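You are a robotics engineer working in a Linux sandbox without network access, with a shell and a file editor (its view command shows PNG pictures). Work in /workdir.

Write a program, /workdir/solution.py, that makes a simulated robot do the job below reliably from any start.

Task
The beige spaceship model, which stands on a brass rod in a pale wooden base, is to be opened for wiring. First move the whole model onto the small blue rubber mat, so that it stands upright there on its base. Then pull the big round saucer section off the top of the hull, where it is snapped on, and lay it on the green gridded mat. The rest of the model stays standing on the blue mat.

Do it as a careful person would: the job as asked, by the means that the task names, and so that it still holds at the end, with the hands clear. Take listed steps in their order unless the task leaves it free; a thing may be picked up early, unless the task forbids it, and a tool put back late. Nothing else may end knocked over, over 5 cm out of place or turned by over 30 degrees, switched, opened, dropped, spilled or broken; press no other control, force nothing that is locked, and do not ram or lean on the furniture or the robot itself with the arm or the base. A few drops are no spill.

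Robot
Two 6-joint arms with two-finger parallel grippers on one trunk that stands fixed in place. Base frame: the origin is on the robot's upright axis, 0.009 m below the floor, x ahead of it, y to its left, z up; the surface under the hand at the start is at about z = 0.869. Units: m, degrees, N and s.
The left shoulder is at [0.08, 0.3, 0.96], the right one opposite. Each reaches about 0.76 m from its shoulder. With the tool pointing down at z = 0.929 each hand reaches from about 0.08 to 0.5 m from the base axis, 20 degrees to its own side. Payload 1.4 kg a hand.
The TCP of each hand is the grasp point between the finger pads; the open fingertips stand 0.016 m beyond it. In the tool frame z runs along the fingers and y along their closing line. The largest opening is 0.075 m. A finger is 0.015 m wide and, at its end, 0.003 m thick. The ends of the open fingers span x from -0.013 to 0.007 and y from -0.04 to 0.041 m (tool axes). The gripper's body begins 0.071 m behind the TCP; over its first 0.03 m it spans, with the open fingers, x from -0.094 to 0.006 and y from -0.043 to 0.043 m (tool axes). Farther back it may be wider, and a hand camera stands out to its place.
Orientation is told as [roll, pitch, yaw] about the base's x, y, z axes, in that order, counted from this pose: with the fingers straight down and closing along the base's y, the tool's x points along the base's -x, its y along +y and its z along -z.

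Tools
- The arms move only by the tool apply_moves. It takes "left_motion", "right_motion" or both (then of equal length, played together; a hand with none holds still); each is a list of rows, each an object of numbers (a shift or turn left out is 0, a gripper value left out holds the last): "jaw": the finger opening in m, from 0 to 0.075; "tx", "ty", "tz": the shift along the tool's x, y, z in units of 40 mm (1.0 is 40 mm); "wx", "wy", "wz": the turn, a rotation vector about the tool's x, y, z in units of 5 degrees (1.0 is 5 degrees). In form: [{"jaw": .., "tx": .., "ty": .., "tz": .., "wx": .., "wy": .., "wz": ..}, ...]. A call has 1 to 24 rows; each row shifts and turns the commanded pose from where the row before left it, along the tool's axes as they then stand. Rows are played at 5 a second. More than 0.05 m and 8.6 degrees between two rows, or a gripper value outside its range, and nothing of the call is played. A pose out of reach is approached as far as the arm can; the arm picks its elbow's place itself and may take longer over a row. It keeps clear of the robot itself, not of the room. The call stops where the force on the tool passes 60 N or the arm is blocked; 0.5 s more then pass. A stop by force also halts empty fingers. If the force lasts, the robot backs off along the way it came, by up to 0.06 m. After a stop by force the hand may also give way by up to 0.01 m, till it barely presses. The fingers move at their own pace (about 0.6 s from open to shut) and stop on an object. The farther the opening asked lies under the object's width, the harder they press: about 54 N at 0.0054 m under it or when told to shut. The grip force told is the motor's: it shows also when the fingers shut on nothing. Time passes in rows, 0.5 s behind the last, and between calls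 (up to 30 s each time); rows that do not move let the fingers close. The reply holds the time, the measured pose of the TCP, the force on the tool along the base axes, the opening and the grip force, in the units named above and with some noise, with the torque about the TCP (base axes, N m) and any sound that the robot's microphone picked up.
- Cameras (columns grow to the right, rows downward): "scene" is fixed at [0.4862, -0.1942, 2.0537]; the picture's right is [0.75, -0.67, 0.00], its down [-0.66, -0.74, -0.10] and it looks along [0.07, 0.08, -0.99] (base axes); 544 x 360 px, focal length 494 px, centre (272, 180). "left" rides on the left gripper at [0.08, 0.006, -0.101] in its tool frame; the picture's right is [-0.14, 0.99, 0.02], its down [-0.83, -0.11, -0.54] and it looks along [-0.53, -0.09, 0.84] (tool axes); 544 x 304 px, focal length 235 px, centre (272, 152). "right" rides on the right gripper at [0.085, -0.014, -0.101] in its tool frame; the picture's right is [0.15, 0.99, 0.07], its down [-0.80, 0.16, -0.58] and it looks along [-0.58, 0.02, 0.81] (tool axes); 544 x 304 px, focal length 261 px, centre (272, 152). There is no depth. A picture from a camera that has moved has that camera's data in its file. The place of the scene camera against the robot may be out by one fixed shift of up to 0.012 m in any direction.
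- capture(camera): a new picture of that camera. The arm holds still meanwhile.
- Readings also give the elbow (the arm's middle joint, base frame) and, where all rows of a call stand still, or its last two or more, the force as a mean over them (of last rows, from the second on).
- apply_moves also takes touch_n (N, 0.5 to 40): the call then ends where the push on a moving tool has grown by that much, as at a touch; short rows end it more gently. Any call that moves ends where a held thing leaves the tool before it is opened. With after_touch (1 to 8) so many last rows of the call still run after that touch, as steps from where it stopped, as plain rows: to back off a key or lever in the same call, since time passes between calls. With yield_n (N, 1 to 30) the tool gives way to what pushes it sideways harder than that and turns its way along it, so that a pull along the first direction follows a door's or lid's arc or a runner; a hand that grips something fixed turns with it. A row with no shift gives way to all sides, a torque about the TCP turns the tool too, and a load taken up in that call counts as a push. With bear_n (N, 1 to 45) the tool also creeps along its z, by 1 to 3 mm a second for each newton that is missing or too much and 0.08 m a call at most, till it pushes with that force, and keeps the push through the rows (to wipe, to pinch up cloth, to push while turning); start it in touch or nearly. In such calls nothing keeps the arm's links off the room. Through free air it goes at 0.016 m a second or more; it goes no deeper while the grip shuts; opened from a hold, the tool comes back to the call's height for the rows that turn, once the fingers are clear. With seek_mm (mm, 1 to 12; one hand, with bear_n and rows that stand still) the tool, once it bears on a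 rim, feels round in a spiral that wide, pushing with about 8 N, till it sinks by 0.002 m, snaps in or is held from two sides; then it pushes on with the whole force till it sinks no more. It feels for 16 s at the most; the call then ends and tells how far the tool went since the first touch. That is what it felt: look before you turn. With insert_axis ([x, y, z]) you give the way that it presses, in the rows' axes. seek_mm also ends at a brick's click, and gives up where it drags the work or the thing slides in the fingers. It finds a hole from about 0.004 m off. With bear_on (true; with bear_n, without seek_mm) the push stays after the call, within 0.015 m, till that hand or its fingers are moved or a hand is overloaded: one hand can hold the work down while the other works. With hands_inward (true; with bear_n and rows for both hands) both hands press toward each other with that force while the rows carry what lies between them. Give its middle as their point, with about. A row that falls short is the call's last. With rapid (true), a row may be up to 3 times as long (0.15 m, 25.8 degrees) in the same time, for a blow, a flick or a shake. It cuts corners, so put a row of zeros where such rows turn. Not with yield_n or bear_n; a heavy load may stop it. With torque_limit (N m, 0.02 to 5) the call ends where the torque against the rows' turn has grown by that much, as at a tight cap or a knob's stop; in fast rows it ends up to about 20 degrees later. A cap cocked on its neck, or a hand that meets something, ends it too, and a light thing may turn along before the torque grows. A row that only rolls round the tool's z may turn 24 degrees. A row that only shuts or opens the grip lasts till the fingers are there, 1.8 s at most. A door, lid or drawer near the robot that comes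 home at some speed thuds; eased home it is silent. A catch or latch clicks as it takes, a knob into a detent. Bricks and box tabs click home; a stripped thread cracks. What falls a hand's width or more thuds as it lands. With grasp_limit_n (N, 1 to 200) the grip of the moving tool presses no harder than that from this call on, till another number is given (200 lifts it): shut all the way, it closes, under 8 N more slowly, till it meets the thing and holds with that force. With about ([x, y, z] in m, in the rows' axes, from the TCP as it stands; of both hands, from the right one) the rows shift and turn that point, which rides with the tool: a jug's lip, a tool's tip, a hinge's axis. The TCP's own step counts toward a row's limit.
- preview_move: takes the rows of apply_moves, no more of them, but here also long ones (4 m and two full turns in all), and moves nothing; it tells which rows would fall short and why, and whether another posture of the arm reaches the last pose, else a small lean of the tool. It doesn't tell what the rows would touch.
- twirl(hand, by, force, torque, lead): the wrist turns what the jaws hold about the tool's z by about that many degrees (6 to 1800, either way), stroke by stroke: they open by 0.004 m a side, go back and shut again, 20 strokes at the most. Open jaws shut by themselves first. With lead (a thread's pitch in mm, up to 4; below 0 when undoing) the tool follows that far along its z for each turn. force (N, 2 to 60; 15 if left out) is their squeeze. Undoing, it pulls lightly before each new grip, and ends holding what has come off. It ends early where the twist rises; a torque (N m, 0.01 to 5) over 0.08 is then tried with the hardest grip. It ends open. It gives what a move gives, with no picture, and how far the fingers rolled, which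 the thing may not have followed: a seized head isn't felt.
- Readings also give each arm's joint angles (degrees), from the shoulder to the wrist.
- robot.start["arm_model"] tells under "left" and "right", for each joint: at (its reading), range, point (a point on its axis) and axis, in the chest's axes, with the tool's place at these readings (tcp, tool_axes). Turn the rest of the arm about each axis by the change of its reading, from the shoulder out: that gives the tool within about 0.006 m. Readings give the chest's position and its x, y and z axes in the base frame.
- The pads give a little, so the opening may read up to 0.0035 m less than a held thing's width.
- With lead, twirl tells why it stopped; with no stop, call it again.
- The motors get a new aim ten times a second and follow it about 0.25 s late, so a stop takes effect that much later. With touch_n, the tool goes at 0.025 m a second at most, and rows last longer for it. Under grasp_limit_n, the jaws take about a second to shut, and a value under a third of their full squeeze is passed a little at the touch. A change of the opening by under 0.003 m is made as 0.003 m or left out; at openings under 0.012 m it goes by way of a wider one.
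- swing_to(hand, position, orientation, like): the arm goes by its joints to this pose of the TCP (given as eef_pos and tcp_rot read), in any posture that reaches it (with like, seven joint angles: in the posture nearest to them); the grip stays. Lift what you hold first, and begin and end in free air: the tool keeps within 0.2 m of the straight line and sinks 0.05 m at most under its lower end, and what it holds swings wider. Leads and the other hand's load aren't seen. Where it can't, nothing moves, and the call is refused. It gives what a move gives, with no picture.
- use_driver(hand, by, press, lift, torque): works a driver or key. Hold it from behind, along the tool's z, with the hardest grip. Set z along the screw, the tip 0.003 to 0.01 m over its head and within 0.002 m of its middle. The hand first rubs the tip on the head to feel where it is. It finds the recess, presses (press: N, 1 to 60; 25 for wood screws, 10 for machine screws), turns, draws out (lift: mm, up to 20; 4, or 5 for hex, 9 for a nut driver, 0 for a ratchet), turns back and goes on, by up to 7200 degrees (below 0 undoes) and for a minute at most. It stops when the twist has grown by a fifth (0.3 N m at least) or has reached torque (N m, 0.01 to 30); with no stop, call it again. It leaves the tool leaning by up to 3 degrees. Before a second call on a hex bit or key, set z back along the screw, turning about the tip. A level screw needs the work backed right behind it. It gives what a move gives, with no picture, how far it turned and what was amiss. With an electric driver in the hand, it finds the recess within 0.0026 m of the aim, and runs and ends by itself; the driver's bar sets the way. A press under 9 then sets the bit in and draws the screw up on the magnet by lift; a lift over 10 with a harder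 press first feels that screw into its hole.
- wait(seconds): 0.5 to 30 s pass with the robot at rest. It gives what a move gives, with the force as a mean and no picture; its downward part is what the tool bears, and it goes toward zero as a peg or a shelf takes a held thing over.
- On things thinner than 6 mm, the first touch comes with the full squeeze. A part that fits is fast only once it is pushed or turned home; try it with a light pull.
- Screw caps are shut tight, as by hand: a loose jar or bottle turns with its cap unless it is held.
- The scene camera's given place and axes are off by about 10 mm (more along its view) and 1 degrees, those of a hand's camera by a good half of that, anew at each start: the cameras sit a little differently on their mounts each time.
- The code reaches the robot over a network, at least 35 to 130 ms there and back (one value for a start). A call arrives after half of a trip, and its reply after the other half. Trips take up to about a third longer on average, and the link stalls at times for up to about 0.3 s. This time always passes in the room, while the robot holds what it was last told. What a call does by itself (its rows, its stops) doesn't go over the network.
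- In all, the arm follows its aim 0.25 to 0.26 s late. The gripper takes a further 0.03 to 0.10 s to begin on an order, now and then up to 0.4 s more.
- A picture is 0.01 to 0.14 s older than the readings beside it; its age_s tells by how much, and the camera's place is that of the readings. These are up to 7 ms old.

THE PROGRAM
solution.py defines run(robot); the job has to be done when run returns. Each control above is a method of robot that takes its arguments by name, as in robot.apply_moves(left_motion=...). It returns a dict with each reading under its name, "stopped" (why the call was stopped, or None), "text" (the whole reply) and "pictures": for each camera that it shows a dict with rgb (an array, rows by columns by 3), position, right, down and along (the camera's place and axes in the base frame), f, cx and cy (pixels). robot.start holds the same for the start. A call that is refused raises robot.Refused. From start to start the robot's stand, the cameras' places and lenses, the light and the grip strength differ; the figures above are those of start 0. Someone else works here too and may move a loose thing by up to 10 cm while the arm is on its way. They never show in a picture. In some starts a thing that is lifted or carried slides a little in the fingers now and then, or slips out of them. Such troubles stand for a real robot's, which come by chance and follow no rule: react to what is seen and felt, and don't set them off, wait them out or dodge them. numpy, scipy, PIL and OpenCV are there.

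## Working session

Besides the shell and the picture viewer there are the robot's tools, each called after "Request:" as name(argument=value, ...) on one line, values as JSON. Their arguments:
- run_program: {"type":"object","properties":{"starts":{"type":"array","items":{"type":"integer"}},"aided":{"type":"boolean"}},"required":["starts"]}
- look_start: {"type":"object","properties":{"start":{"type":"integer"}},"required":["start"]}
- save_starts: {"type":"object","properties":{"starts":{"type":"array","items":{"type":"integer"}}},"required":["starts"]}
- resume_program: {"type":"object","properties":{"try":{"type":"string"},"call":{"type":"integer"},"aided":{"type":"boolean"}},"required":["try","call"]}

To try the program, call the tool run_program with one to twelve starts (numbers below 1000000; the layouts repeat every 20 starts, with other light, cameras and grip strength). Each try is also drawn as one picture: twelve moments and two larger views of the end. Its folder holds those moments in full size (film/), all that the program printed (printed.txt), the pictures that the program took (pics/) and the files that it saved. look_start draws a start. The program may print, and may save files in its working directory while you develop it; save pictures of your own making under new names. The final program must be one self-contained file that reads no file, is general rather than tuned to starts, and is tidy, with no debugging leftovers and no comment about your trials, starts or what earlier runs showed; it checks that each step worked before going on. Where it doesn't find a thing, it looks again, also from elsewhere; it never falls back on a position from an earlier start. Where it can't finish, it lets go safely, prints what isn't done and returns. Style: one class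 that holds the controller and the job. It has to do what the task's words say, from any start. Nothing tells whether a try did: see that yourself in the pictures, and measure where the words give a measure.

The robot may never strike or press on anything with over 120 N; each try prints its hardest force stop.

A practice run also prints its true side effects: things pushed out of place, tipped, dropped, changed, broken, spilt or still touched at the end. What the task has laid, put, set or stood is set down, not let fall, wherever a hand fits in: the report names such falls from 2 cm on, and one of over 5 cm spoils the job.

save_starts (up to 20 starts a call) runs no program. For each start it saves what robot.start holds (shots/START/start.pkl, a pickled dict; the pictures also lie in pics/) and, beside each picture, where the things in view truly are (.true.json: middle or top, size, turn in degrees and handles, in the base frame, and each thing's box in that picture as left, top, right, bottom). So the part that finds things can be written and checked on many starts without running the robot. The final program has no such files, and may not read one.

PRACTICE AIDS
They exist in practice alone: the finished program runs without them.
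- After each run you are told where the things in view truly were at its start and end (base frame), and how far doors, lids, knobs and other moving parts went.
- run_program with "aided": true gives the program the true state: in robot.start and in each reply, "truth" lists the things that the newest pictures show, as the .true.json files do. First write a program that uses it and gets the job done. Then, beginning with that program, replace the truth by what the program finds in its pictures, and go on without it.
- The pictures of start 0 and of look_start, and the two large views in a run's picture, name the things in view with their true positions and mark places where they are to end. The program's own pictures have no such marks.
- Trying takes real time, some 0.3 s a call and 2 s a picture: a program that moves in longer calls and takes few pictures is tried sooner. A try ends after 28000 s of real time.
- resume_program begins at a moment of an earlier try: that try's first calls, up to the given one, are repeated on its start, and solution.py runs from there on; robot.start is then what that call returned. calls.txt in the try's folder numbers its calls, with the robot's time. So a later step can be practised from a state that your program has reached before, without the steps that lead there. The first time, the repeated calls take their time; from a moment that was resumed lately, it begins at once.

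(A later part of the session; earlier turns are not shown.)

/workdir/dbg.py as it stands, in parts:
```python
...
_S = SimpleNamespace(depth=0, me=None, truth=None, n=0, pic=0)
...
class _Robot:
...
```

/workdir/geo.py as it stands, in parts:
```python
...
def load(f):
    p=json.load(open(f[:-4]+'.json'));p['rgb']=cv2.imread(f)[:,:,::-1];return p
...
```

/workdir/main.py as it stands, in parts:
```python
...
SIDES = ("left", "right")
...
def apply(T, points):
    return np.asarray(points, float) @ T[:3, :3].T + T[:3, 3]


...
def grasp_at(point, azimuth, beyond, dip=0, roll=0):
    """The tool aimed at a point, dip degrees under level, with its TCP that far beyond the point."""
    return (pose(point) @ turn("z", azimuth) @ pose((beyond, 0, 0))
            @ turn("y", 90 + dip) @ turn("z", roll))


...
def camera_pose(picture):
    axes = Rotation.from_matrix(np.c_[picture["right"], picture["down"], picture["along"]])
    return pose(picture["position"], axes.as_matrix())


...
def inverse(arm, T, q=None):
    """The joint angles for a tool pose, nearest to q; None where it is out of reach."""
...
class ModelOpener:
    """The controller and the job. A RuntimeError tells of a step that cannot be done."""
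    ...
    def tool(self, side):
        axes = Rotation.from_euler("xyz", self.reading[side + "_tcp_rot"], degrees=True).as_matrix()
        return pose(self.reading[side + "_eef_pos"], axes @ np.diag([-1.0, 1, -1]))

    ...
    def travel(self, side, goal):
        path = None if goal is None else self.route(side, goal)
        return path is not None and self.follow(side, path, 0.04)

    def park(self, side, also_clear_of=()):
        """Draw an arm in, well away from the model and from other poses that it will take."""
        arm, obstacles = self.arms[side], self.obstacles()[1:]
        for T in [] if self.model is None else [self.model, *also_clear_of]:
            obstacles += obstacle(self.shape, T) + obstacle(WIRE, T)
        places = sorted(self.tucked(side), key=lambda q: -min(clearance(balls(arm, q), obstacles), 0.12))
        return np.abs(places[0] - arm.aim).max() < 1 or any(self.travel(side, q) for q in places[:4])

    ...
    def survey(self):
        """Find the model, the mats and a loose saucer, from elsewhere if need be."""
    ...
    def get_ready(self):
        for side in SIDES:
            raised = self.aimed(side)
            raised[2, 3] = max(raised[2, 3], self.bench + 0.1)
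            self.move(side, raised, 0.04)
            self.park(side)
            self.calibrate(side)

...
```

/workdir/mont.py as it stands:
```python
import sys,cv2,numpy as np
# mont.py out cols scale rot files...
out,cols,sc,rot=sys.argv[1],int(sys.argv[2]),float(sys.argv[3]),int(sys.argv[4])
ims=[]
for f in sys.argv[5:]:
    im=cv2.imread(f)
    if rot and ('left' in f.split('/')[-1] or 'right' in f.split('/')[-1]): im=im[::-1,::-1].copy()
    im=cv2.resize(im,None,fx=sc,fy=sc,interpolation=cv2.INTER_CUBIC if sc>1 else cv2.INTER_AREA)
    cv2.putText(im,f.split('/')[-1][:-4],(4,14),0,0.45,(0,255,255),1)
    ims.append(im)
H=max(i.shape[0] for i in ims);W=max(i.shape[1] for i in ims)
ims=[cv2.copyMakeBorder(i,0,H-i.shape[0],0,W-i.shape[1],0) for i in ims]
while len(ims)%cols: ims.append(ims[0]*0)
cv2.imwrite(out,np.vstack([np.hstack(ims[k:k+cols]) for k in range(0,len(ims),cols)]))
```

View /workdir/v/m.png

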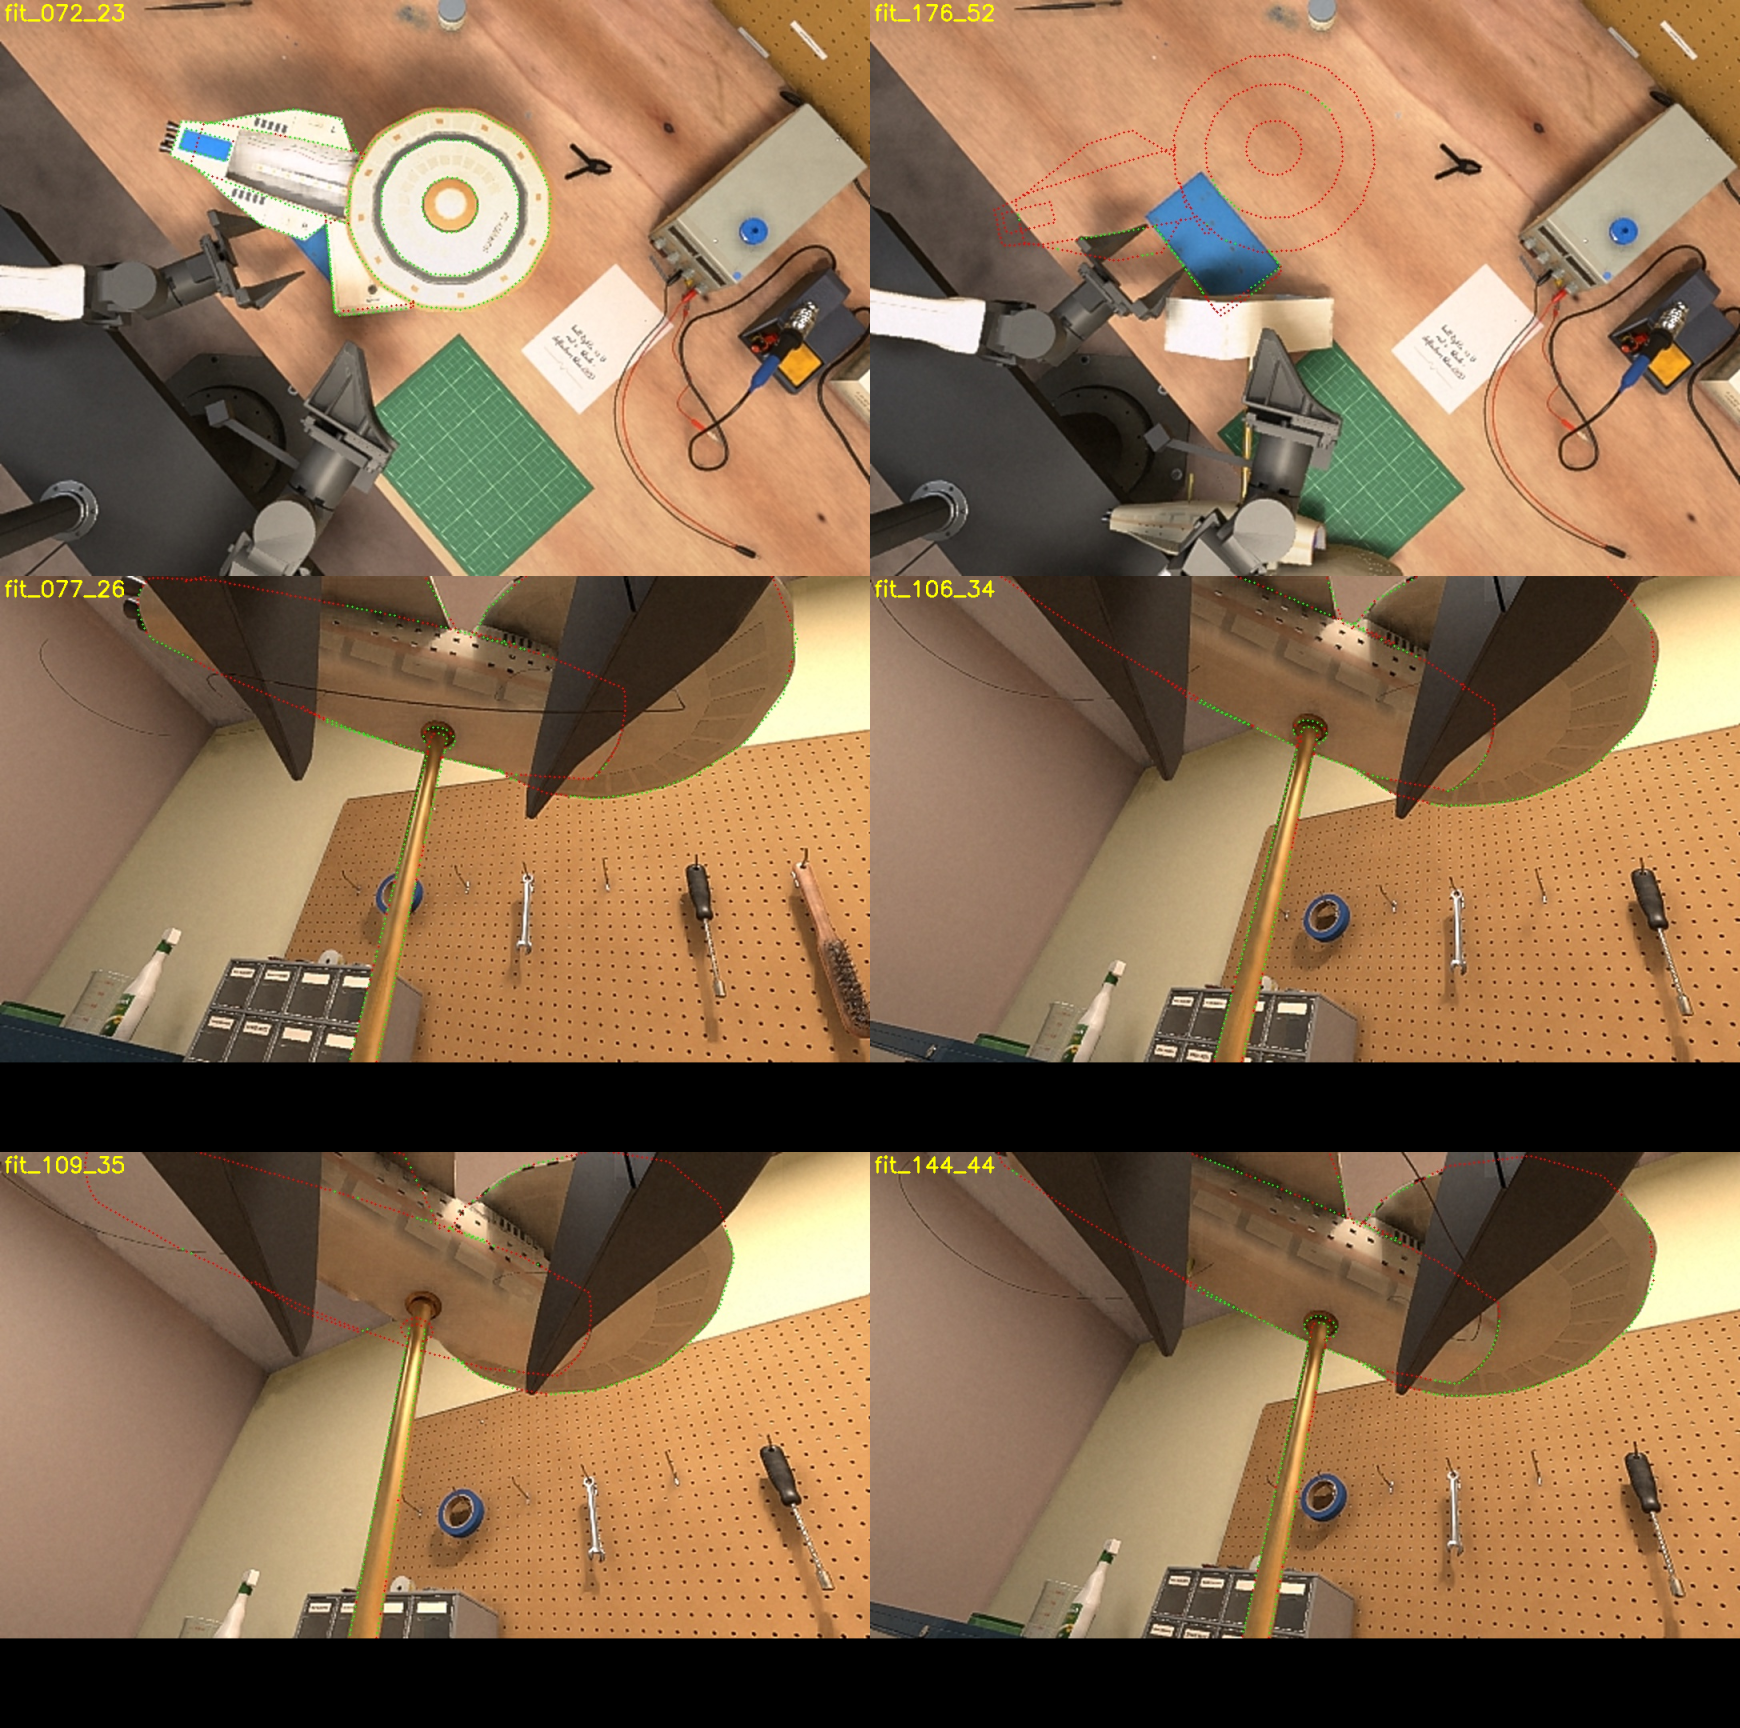

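```bash
cd /workdir && ls runs/011_start9/pics | grep png | tr '\n' ' '; python3 mont.py v/m.png 1 3 1 runs/011_start0/pics/013_right.png $(ls runs/011_start9/pics/01[0-4]_left.png); grep -h -o '{[^{}]*"name": "[a-z ]*wire"[^{}]*}' shots/*/pics/*.true.json | head; python3 - <<'E'
import json,glob
seen=set()
for f in glob.glob('/workdir/shots/*/pics/*.true.json'):
    for o in json.load(open(f))['things']:
        if 'wire' in o['name'] or 'deflector' in o['name']: print(f[9:],o)
        seen.add(o['name'])
print(seen)
E
```

```text
000_left.png 000_right.png 000_scene.png 004_left.png 008_right.png 009_scene.png 010_scene.png 012_left.png 015_left.png 017_scene.png 018_left.png 020_scene.png 021_left.png 024_left.png 028_left.png 030_left.png 035_left.png 040_left.png 049_scene.png 052_scene.png 054_scene.png 057_scene.png 063_scene.png 065_scene.png 067_left.png 070_scene.png 071_left.png 074_left.png 077_left.png 080_left.png 085_left.png 095_scene.png 099_scene.png 105_scene.png 107_scene.png 109_left.png 113_scene.png 114_left.png 116_left.png 119_left.png 124_left.png 127_left.png 129_left.png 132_scene.png 138_scene.png 140_left.png 143_left.png 145_right.png 148_right.png {'red led board', 'silicone soldering mat', 'hull cover', 'soldering iron', 'heat dial', 'black banana plug', 'sanding block', 'barrel plug', 'long clip jaw', 'soldering iron cord', 'black lead', 'blue led board', 'wiring note', 'wooden stirring stick', 'soldering mat', 'long crocodile clip', 'green work mat', 'red lead', 'ribbed paint test plate', 'strip of masking tape', 'spaceship model', 'red paint brush', 'soft dusting brush', 'grey plastic strip', 'red clip lead'}
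```

View /workdir/v/m.png

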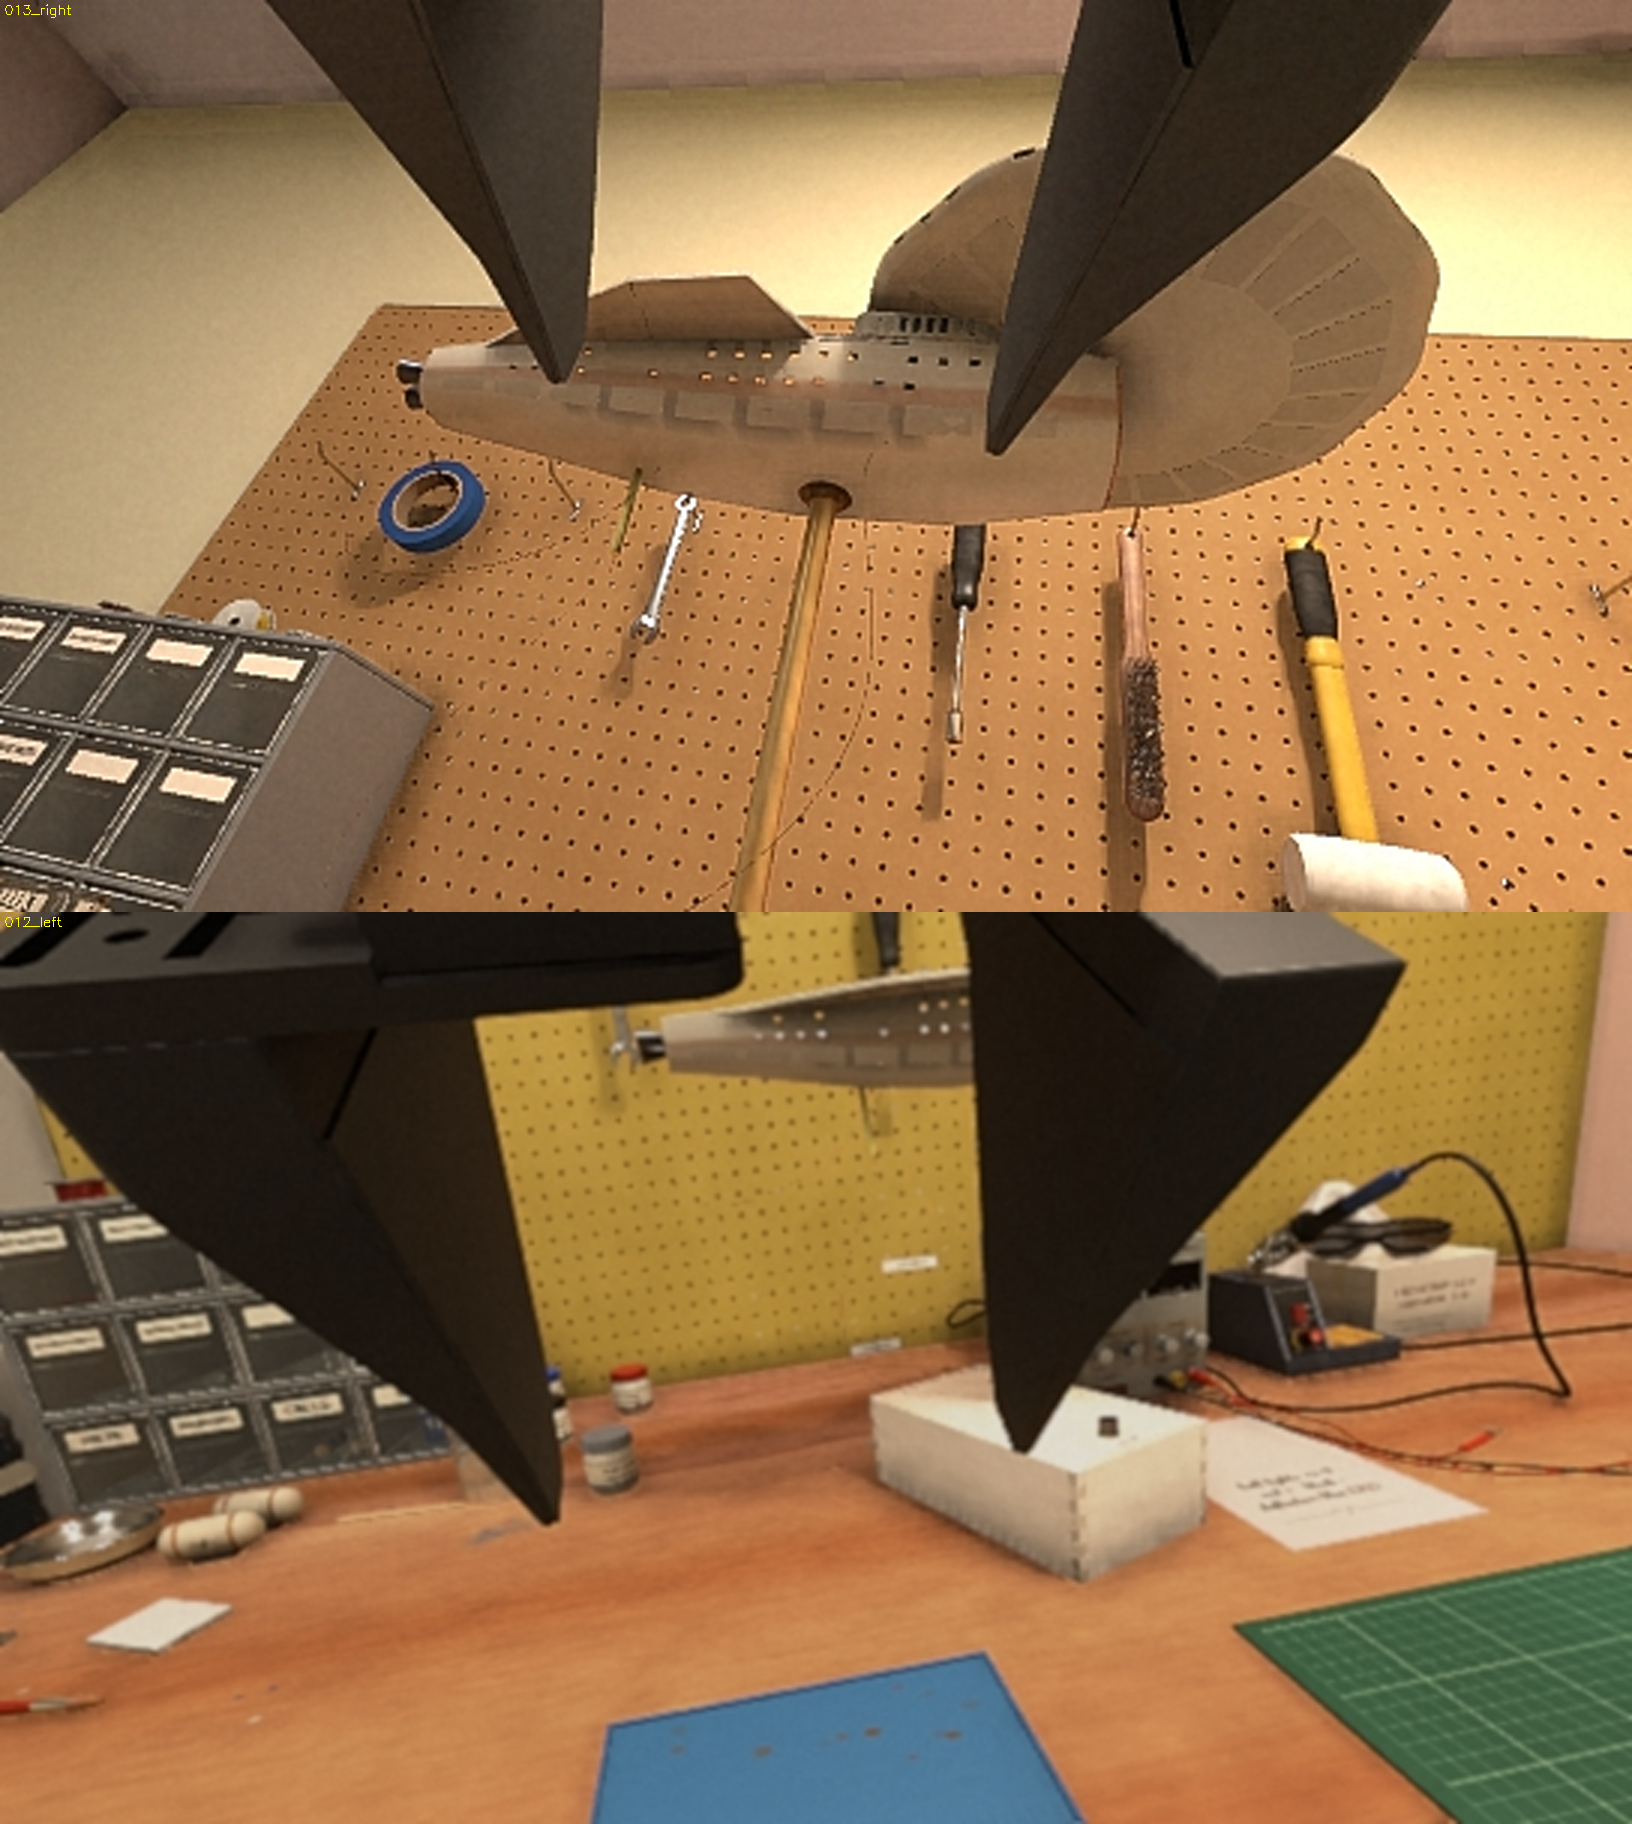

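```bash
cd /workdir && grep -v -e Warning -e '^  ' runs/011_start9/printed.txt | sed -n 15,150p | cut -c1-190 | grep -v -e settle -e '=park' -e see_model -e 'bear '
```

```text
[  6] survey
[  7]     search T[0.757 0.145 0.86 ][  1.4   1.2 -88.3] share 0.79
[  7]   see_mat blue scene ns -> True [ 0.52   0.32  91.687  0.959]
[  7]   see_mat green scene ns -> False None
[  7]   park left
[  7]   park right
[  8]   see_mat green scene ns -> False None
[  9]   travel left [ -0. -25. 105.  60.  90.   0.] -> True err[-0.  1. -1.][ 0.1 -0.2  1.1] F[-1.7  0.5 -3.7] w0.075 g0.1
[ 10]   see_mat green left ns -> False None
[ 11]   travel left [ 35. -25. 105.  60.  90.   0.] -> True err[ 1. -1. -1.][-0.1  0.2  0.3] F[ 0.7 -1.7 -0.3] w0.075 g0.1
[ 12]   see_mat green left ns -> True [ 0.478 -0.161 94.658  1.241]
[ 12] =survey -> None 
[ 12] look_closely
[ 13]   travel left [ 13.  13. 114. -37.  90.   0.] -> True err[-3. -1.  5.][ 0.2 -0.1 -0.2] F[-1.8 -0.5  1.2] w0.075 g0.0
[ 14]     fit T[0.757 0.145 0.865][  0.    0.  -88.3] share 0.75 moved[ 0.  0. -0.][ 0. -0.  0.] vs true [42. 15. 13.] yaw -89.0 tilt 0 foot [0.852, 1.197]
[ 15]   fit T[0.699 0.13  0.897][  2.7  -0.7 -91.3] share 0.70 moved[-67.  -3.  24.][-0.7 -2.7 -3. ] vs true [-21.   3.  44.] yaw -89.0 tilt 0 foot [0.852, 1.197]
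[ 15]   register left T[0.699 0.13  0.897][  2.7  -0.7 -91.3] -> None T[0.692 0.138 0.892][  0.    0.  -88.3] bench 0.8918 vs true [-23.   8.  40.] yaw -89.0 tilt 0 foot [0.852, 1.197]
[ 15] =look_closely -> True 
[ 15] move_model
[ 15]   plan_carry -> (left,H[0.012 0.014 0.192]az55 dip-0.0,-48.257) 
[ 15]   park right (T[0.583 0.22  0.894][  0.    0.  -68.3],T[0.474 0.303 0.897][  0.    0.  -48.3])
[ 15]   take left H[0.012 0.014 0.192]az55 dip-0.0 rod
[ 15]     approach left H[0.012 0.014 0.192]az55 dip-0.0
[ 16]       travel left [  3.  18. 104. -33.  60.   0.] -> True err[-3. -1.  4.][ 0.1 -0.6  0.1] F[-5.3  0.8 -1.1] w0.075 g0.1
[ 17]         fit T[0.692 0.138 0.892][  0.    0.  -88.3] share 0.76 moved[-0. -0. -0.][ 0. -0. -0.] vs true [-23.   8.  40.] yaw -89.0 tilt 0 foot [0.852, 1.197]
[ 18]       fit T[0.719 0.128 0.893][  6.6  -0.8 -90.6] share 0.71 moved[  7.  -4. -10.][-0.7 -6.6 -2.2] vs true [-13.   2.  38.] yaw -89.0 tilt 0 foot [0.852, 1.197]
[ 19]       move left H[0.621 0.183 1.085]az-36 dip-5.8 0.012 -> True err[-1. -1.  9.][ 0.2 -0.8  0. ] F[ 0.2 -0.1  1.7] w0.075 g0.0
[ 21]       fit T[0.722 0.13  0.891][  7.8  -0.7 -89.8] share 0.65 moved[-1.  1. -4.][ 0.1 -1.2  0.7] vs true [-14.   3.  36.] yaw -89.0 tilt 0 foot [0.852, 1.197]
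[ 22]       move left H[0.656 0.157 1.083]az-35 dip-6.7 0.012 -> True err[-3.  2. -3.][-0.3  0.4 -0.4] F[-5.2  1.1 -0.4] w0.075 g0.1
[ 24]       fit T[0.717 0.126 0.887][  7.1  -1.2 -90.2] share 0.71 moved[-3. -2. -3.][-0.5  0.7 -0.3] vs true [-17.   1.  32.] yaw -89.0 tilt 0 foot [0.852, 1.197]
[ 25]       move left H[0.707 0.118 1.08 ]az-35 dip-6.5 0.012 -> True err[-1.  0.  0.][ 0.1 -0.4  0.1] F[-7.1  2.  -0.8] w0.075 g0.1
[ 26]       fit T[0.711 0.131 0.892][  4.7  -0.5 -91.1] share 0.72 moved[2. 3. 5.][ 0.7  2.4 -0.9] vs true [-15.   4.  39.] yaw -89.0 tilt 0 foot [0.852, 1.197]
[ 27]       move left H[0.708 0.12  1.084]az-36 dip-4.1 0.012 -> True err[ 1. -2. -3.][-0.1  0.1  0.3] F[-7.2  1.5 -1.5] w0.075 g0.1
[ 30]       fit T[0.712 0.136 0.892][  4.4  -0.2 -91.8] share 0.71 moved[2. 4. 1.][ 0.2  0.3 -0.8] vs true [-12.   8.  40.] yaw -89.0 tilt 0 foot [0.852, 1.197]
[ 31]       move left H[0.711 0.125 1.085]az-37 dip-3.7 0.012 -> True err[-2. -2. -5.][ 0.3  1.1 -0.3] F[-7.5  0.8 -1.5] w0.075 g0.0
[ 34]       fit T[0.72  0.135 0.879][  6.5  -1.4 -91.2] share 0.71 moved[  1.   3. -14.][-1.2 -2.1  0.6] vs true [-12.   9.  24.] yaw -89.0 tilt 0 foot [0.852, 1.197]
[ 34]       register left T[0.72  0.135 0.879][  6.5  -1.4 -91.2] -> None T[0.696 0.14  0.879][  0.    0.  -88.3] bench 0.8796 vs true [-19.   9.  28.] yaw -89.0 tilt 0 foot [0.852, 1.197]
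[ 34]     =approach -> True 
[ 35]     set_jaw left 0.000 40 -> None err[ 1.  2. -4.][-0.1  0.7  0. ] F[-3.6  0.7  0.2] w0.0083 g41.4
[ 35]   =take -> True 
[ 35]   carry left -48.257
[ 35]     lift left
[ 38]       move left H[0.711 0.125 1.112]az-37 dip-3.7 0.006 4.500 -> True err[  3.   3. -12.][0.5 0.7 0.2] F[-3.3  0.3 -7.4] w0.0083 g41.6
[ 38]     =lift -> True 
[ 41]     fit T[0.698 0.147 0.894][ -0.4   0.8 -88. ] share 0.72 moved[ 1.  6. -6.][0.3 0.2 0. ] vs true [-18.  11.  27.] yaw -89.0 tilt 1 foot [0.865, 1.216]
[ 41]     see_mat blue scene ns -> True [ 0.459  0.315 91.687  0.959]
[ 42]     move left H[0.64  0.185 1.108]az-24 dip-3.6 0.012 -> True err[ 4. -1. -4.][-0.1  1.3 -0.2] F[12.6 -1.8 -5.5] w0.0083 g41.1
[ 44]     fit T[0.626 0.205 0.901][  0.4   1.6 -75. ] share 0.73 moved[ 4.  6. -5.][ 1.7  0.2 -0.2] vs true [-20.  10.  28.] yaw -75.0 tilt 2 foot [0.869, 1.225]
[ 44]     see_mat blue scene ns -> True [ 0.459  0.315 91.687  0.959]
[ 45]     move left H[0.569 0.245 1.108]az-10 dip-3.5 0.012 -> True err[-1. -1.  1.][-0.3 -0.3 -0.1] F[ 5.8 -1.2 -4.7] w0.0083 g41.3
[ 46]     fit T[0.554 0.267 0.903][  1.5   2.5 -62. ] share 0.75 moved[ 4.  8. -5.][ 3.   0.4 -0.3] vs true [-20.  11.  28.] yaw -62.0 tilt 3 foot [0.868, 1.233]
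[ 46]     see_mat blue scene ns -> True [ 0.459  0.315 91.687  0.959]
[ 47]     move left H[0.498 0.306 1.108]az3 dip-3.3 0.012 -> True err[-1. -1.  6.][-0.2 -1.2 -0.3] F[ 4.8 -0.2 -5.2] w0.0083 g41.4
[ 49]     fit T[0.48  0.327 0.904][  2.3   3.1 -48.7] share 0.77 moved[ 4.  9. -7.][ 4.1  1.3 -0.3] vs true [-21.  11.  25.] yaw -49.0 tilt 4 foot [0.869, 1.24]
[ 49]     see_mat blue scene ns -> True [ 0.459  0.315 91.687  0.959]
[ 50]     move left H[0.498 0.306 1.084]az3 dip-3.3 0.004 -> True err[-3. -1. 11.][-0.2 -1.7 -0.2] F[-1.2 -0.4 -1.9] w0.0083 g41.7
[ 50]   =carry -> None 
[ 50]   let_go left
[ 52]     set_jaw left 0.075 24 -> None err[ 3.  3. -2.][-0.6  0.1  0.5] F[-1.7  0.1  0.2] w0.0747 g0.1
[ 53]     move left H[0.388 0.299 1.084]az3 dip-3.2 0.015 -> True err[ 5.  1. 16.][-0.3 -2.2  0.3] F[3.7 0.4 1.4] w0.0747 g0.0
[ 53]   =let_go -> None 
[ 53] =move_model -> None 
[ 53] survey
[ 54]     fit T[0.481 0.329 0.881][ -0.1   0.1 -50.9] share 0.77 moved[ 2. 23. -3.][ 0.   0.2 -2.7] vs true [-20.  11.  25.] yaw -51.0 tilt 0 foot [0.856, 1.202]
[ 54]   see_mat blue scene ns -> True [ 0.459  0.315 91.687  0.959]
[ 54]   see_mat green scene ns -> False [ 0.417 -0.166 94.658  1.241]
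[ 54]   park left
[ 55]     travel left [ 50. -40. 115.  35.  90.   0.] -> True err[ 5. -2.  6.][-1.2 -1.1  0.6] F[ 0.6  0.4 -2.5] w0.0747 g0.1
[ 55]   park right
[ 56]   see_mat green scene ns -> False [ 0.417 -0.166 94.658  1.241]
[ 57]   travel left [ -0. -25. 105.  60.  90.   0.] -> True err[6. 0. 5.][ 0.1 -1.8 -0.4] F[ 0.3  1.4 -1.8] w0.0747 g0.0
[ 58]   see_mat green left ns -> True [ 0.396 -0.076  2.383  1.241]
[ 58] =survey -> None 
[ 58] move_model
[ 58]   plan_carry -> (left,H[0.012 0.014 0.192]az55 dip-0.0,-50.947) 
[ 58]   park right (T[0.48  0.317 0.883][  0.    0.  -50.9],T[0.478 0.304 0.885][  0.    0.  -50.9])
[ 58]   take left H[0.012 0.014 0.192]az55 dip-0.0 rod
[ 58]     approach left H[0.012 0.014 0.192]az55 dip-0.0
[ 59]       travel left [ -3. -43. 155. -22.  91.   0.] -> True err[ 3.  1. 15.][ 0.3 -1.8  0. ] F[-1.8 -1.1  2.9] w0.0747 g0.1
[ 60]         fit T[0.481 0.329 0.881][ -0.1   0.1 -51. ] share 0.78 moved[ 0.  0. -0.][ 0.   0.2 -0. ] vs true [-20.  11.  25.] yaw -51.0 tilt 0 foot [0.856, 1.202]
[ 61]       fit T[0.51  0.319 0.897][  6.2  -4.6 -52.1] share 0.62 moved[ 2. -9.  2.][ 0.3 -7.7 -0.9] vs true [-13.   1.  33.] yaw -51.0 tilt 0 foot [0.856, 1.202]
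[ 62]       move left H[0.393 0.311 1.089]az3 dip-7.7 0.012 -> True err[ 2.  3. 13.][ 0.1 -2.1  0.4] F[-0.4  1.2  1.6] w0.0747 g0.1
[ 64]       fit T[0.507 0.317 0.899][  5.8  -4.4 -52.6] share 0.67 moved[-1. -1.  4.][-0.1  0.4 -0.6] vs true [-14.  -0.  37.] yaw -51.0 tilt 0 foot [0.856, 1.202]
[ 65]       move left H[0.436 0.313 1.092]az3 dip-7.3 0.012 -> True err[-1. -0. -4.][0.3 0.5 0.1] F[-3.5 -0.8 -1.7] w0.0747 g0.0
[ 66]       fit T[0.504 0.318 0.893][  5.3  -4.5 -52.6] share 0.70 moved[-3.  2. -6.][-0.5  0.3 -0. ] vs true [-17.   2.  30.] yaw -51.0 tilt 0 foot [0.856, 1.202]
[ 67]       move left H[0.499 0.318 1.086]az3 dip-6.9 0.012 -> True err[-1. -0. -4.][ 0.6  0.5 -0.2] F[-3.3 -1.   0.5] w0.0747 g0.0
[ 69]       fit T[0.499 0.32  0.883][  5.   -4.1 -53.1] share 0.74 moved[ -3.   2. -10.][ 0.1  0.4 -0.5] vs true [-20.   4.  21.] yaw -51.0 tilt 0 foot [0.856, 1.202]
[ 70]       move left H[0.495 0.32  1.076]az2 dip-6.5 0.012 -> True err[ 2. -1.  7.][-0.1 -0.9 -0. ] F[-0.1 -1.   2.7] w0.0747 g0.1
[ 73]       fit T[0.498 0.32  0.882][  5.3  -4.1 -53.3] share 0.71 moved[-2. -0. -2.][ 0.2 -0.2 -0.3] vs true [-22.   4.  20.] yaw -51.0 tilt 0 foot [0.856, 1.202]
[ 73]       register left T[0.498 0.32  0.882][  5.3  -4.1 -53.3] -> None T[0.475 0.32  0.883][  0.   0. -51.] bench 0.8814 vs true [-26.   2.  27.] yaw -51.0 tilt 0 foot [0.856, 1.202]
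[ 73]     =approach -> True 
[ 74]     set_jaw left 0.000 40 -> None err[-0. -0. -3.][-0.8  0.4 -0.1] F[ 0.4 -0.3  1.1] w0.0083 g39.7
[ 74]   =take -> True 
[ 74]   carry left -50.947
[ 74]     lift left
[ 78]       move left H[0.495 0.32  1.103]az2 dip-6.5 0.006 5.500 -> True err[  1.   0. -18.][ 0.   2.1 -0.1] F[ 0.4 -0.9 -9.8] w0.0083 g39.7
[ 78]     =lift -> True 
[ 81]     fit T[0.471 0.325 0.907][ -0.1   1.3 -50.7] share 0.76 moved[-1.  1. -4.][ 0.2  0.7 -0.1] vs true [-26.   2.  26.] yaw -51.0 tilt 1 foot [0.877, 1.23]
[ 81]     see_mat blue scene ns -> True [ 0.454  0.306 91.687  0.959]
[ 82]     move left H[0.492 0.295 1.099]az2 dip-6.1 0.012 -> True err[0. 1. 7.][ 0.2 -0.3  0.1] F[ 0.5  1.  -6.8] w0.0083 g39.7
[ 85]     fit T[0.471 0.3   0.909][  0.4   0.8 -50.7] share 0.78 moved[-0.  2. -3.][0.9 0.6 0. ] vs true [-26.   2.  26.] yaw -51.0 tilt 1 foot [0.88, 1.232]
[ 85]     see_mat blue scene ns -> True [ 0.454  0.306 91.687  0.959]
[ 86]     move left H[0.492 0.295 1.075]az2 dip-6.1 0.004 -> True err[-1.  0.  7.][-0.1 -1.1  0.2] F[ 0.2  0.  -3.3] w0.008 g37.7
```

```bash
cd /workdir && cat > fm.py <<'E'
import cv2,numpy as np,sys,glob
# fm.py run scale n n n...
d=sys.argv[1];sc=float(sys.argv[2]);ims=[]
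for n in sys.argv[3:]:
    f=sorted(glob.glob(f'runs/{d}/fit_{int(n):03d}_*.jpg'))[0]
    im=cv2.imread(f)
    if im.shape[0]==608: im=im[::-1,::-1].copy()
    cv2.putText(im,n,(5,25),0,0.9,(0,255,255),2);ims.append(im)
H=max(i.shape[0] for i in ims)
ims=[cv2.resize(cv2.copyMakeBorder(i,0,H-i.shape[0],0,0,0),None,fx=sc,fy=sc,interpolation=cv2.INTER_AREA) for i in ims]
if len(ims)%2: ims.append(ims[0]*0)
cv2.imwrite('v/m.png',np.vstack([np.hstack(ims[k:k+2]) for k in range(0,len(ims),2)]))
E
head -16 runs/011_start9/printed.txt | grep fit | cut -c1-150; python3 fm.py 011_start9 0.7 3 6 15 34; python3 - <<'E'
import pickle,numpy as np
from main import *
np.set_printoptions(precision=3,suppress=True,linewidth=200)
class R: pass
for i in range(20):
    if i==4: continue
    r=R();r.start=pickle.load(open(f'shots/{i}/start.pkl','rb'));m=ModelOpener(r)
    print(i,end=' ')
    for s in SIDES:
        p=r.start['pictures'][s];C=np.linalg.inv(m.tool(s))@camera_pose(p)
        print(C[:3,3],C[:3,2],round(p['f']),end=' | ')
    print()
E
```

```text
[  3]   fit H[0.248 0.519 1.034]az49 dip20.3 share 0.80 moved[-2. -6. -6.][-0.  -0.2  0.1] vs true [-337.  469.    2.] yaw -89.0 tilt 0 foot [0.852, 1
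[  6]   fit H[ 0.25  -0.522  1.038]az-50 dip20.1 share 0.86 moved[ 1.  5. -4.][-0.2 -0.1 -0.3] vs true [-346. -849.    6.] yaw -89.0 tilt 0 foot [0.85
0 [ 0.08   0.006 -0.1  ] [-0.534 -0.091  0.841] 235 | [ 0.085 -0.015 -0.102] [-0.58   0.026  0.814] 261 | 
1 [ 0.087  0.006 -0.1  ] [-0.53  -0.117  0.84 ] 244 | [ 0.085 -0.011 -0.102] [-0.632  0.024  0.775] 254 | 
2 [ 0.079  0.003 -0.101] [-0.561 -0.016  0.828] 269 | [ 0.086 -0.01  -0.105] [-0.576  0.109  0.81 ] 222 | 
3 [ 0.083  0.004 -0.103] [-0.63  -0.087  0.771] 248 | [ 0.08  -0.004 -0.103] [-0.606  0.08   0.791] 259 | 
5 [ 0.077  0.014 -0.099] [-0.604 -0.041  0.796] 255 | [ 0.077 -0.002 -0.1  ] [-0.609  0.105  0.786] 267 | 
6 [ 0.082  0.013 -0.102] [-0.606 -0.042  0.795] 225 | [ 0.081 -0.004 -0.099] [-0.564  0.115  0.818] 215 | 
7 [ 0.082  0.01  -0.099] [-0.646 -0.016  0.763] 233 | [ 0.076 -0.009 -0.1  ] [-0.58   0.056  0.813] 269 | 
8 [ 0.077  0.014 -0.1  ] [-0.598 -0.025  0.801] 252 | [ 0.081 -0.003 -0.104] [-0.665  0.09   0.741] 224 | 
9 [ 0.084  0.005 -0.098] [-0.659 -0.108  0.744] 259 | [ 0.087 -0.01  -0.105] [-0.571  0.008  0.821] 253 | 
10 [ 0.086  0.002 -0.102] [-0.616 -0.029  0.788] 251 | [ 0.077 -0.008 -0.101] [-0.655  0.009  0.756] 258 | 
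11 [ 0.085  0.005 -0.098] [-0.565 -0.016  0.825] 234 | [ 0.077 -0.015 -0.101] [-0.633  0.012  0.774] 259 | 
12 [ 0.08   0.005 -0.101] [-0.634 -0.051  0.771] 270 | [ 0.082 -0.009 -0.104] [-0.584 -0.005  0.811] 257 | 
13 [ 0.085  0.004 -0.101] [-0.619 -0.066  0.783] 261 | [ 0.08  -0.011 -0.1  ] [-0.661  0.052  0.749] 269 | 
14 [ 0.087  0.004 -0.103] [-0.65  -0.004  0.76 ] 262 | [ 0.077 -0.012 -0.1  ] [-0.66   0.012  0.751] 243 | 
15 [ 0.088  0.008 -0.104] [-0.611 -0.054  0.79 ] 263 | [ 0.079 -0.004 -0.103] [-0.673  0.072  0.736] 231 | 
16 [ 0.082  0.01  -0.098] [-0.614 -0.032  0.789] 219 | [ 0.078 -0.004 -0.1  ] [-0.631  0.118  0.767] 268 | 
17 [ 0.086  0.006 -0.099] [-0.553 -0.127  0.824] 269 | [ 0.089 -0.012 -0.105] [-0.584  0.053  0.81 ] 262 | 
18 [ 0.081  0.002 -0.102] [-0.666 -0.045  0.744] 253 | [ 0.084 -0.005 -0.1  ] [-0.562 -0.005  0.827] 226 | 
19 [ 0.084  0.001 -0.098] [-0.59  -0.054  0.805] 220 | [ 0.079 -0.006 -0.104] [-0.643  0.049  0.764] 241 | 
```

View /workdir/v/m.png

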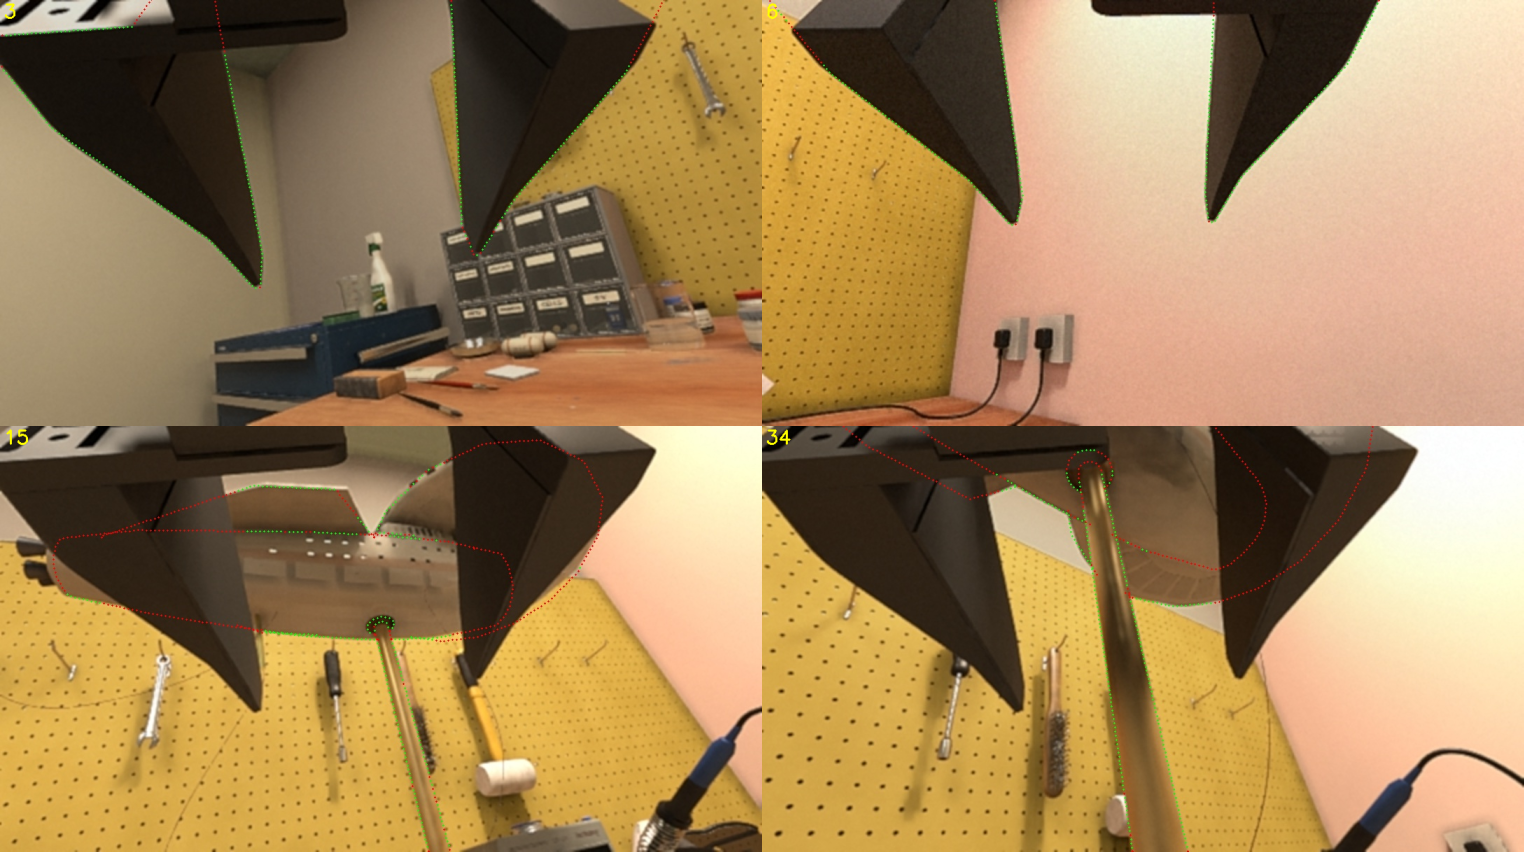

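```bash
cd /workdir && cat main.py dbg.py > solution.py && cat >> solution.py <<'E'
import warnings; warnings.simplefilter("ignore")
def run(robot):
    import pickle
    m = ModelOpener(_Robot(robot)); m.get_ready(); m.survey()
    out=[]
    for side,specs in (("right",[(10,.24,22,.2),(45,.22,20,.2),(60,.22,20,.2),(-20,.24,20,.2),(10,.19,12,.2),(35,.17,10,.2)]),("left",[(-35,.26,20,.2),(-55,.28,20,.2),(-15,.24,20,.2)])):
        for az,d,dip,h in specs:
            rod=apply(m.model,(-0.03,-0.02,h))
            T=grasp_at(rod,az,-d,dip)
            if m.travel(side,inverse(m.arms[side],T)):
                m.robot.wait(seconds=0.5)
                r=m.robot.capture(camera=side);p=r["pictures"][side]
                out.append((side,p,m.tool(side)@m.arms[side].camera,m.tool(side)))
                print(side,az,[o for o in (r["truth"]["things"] if isinstance(r["truth"],dict) else r["truth"]) if "wire" in o["name"]])
        m.park(side)
    pickle.dump((out,_S.truth),open("w.pkl","wb"))
E
echo 'import warnings; warnings.simplefilter("ignore")' >> dbg.py
```

```text
(no output)
```

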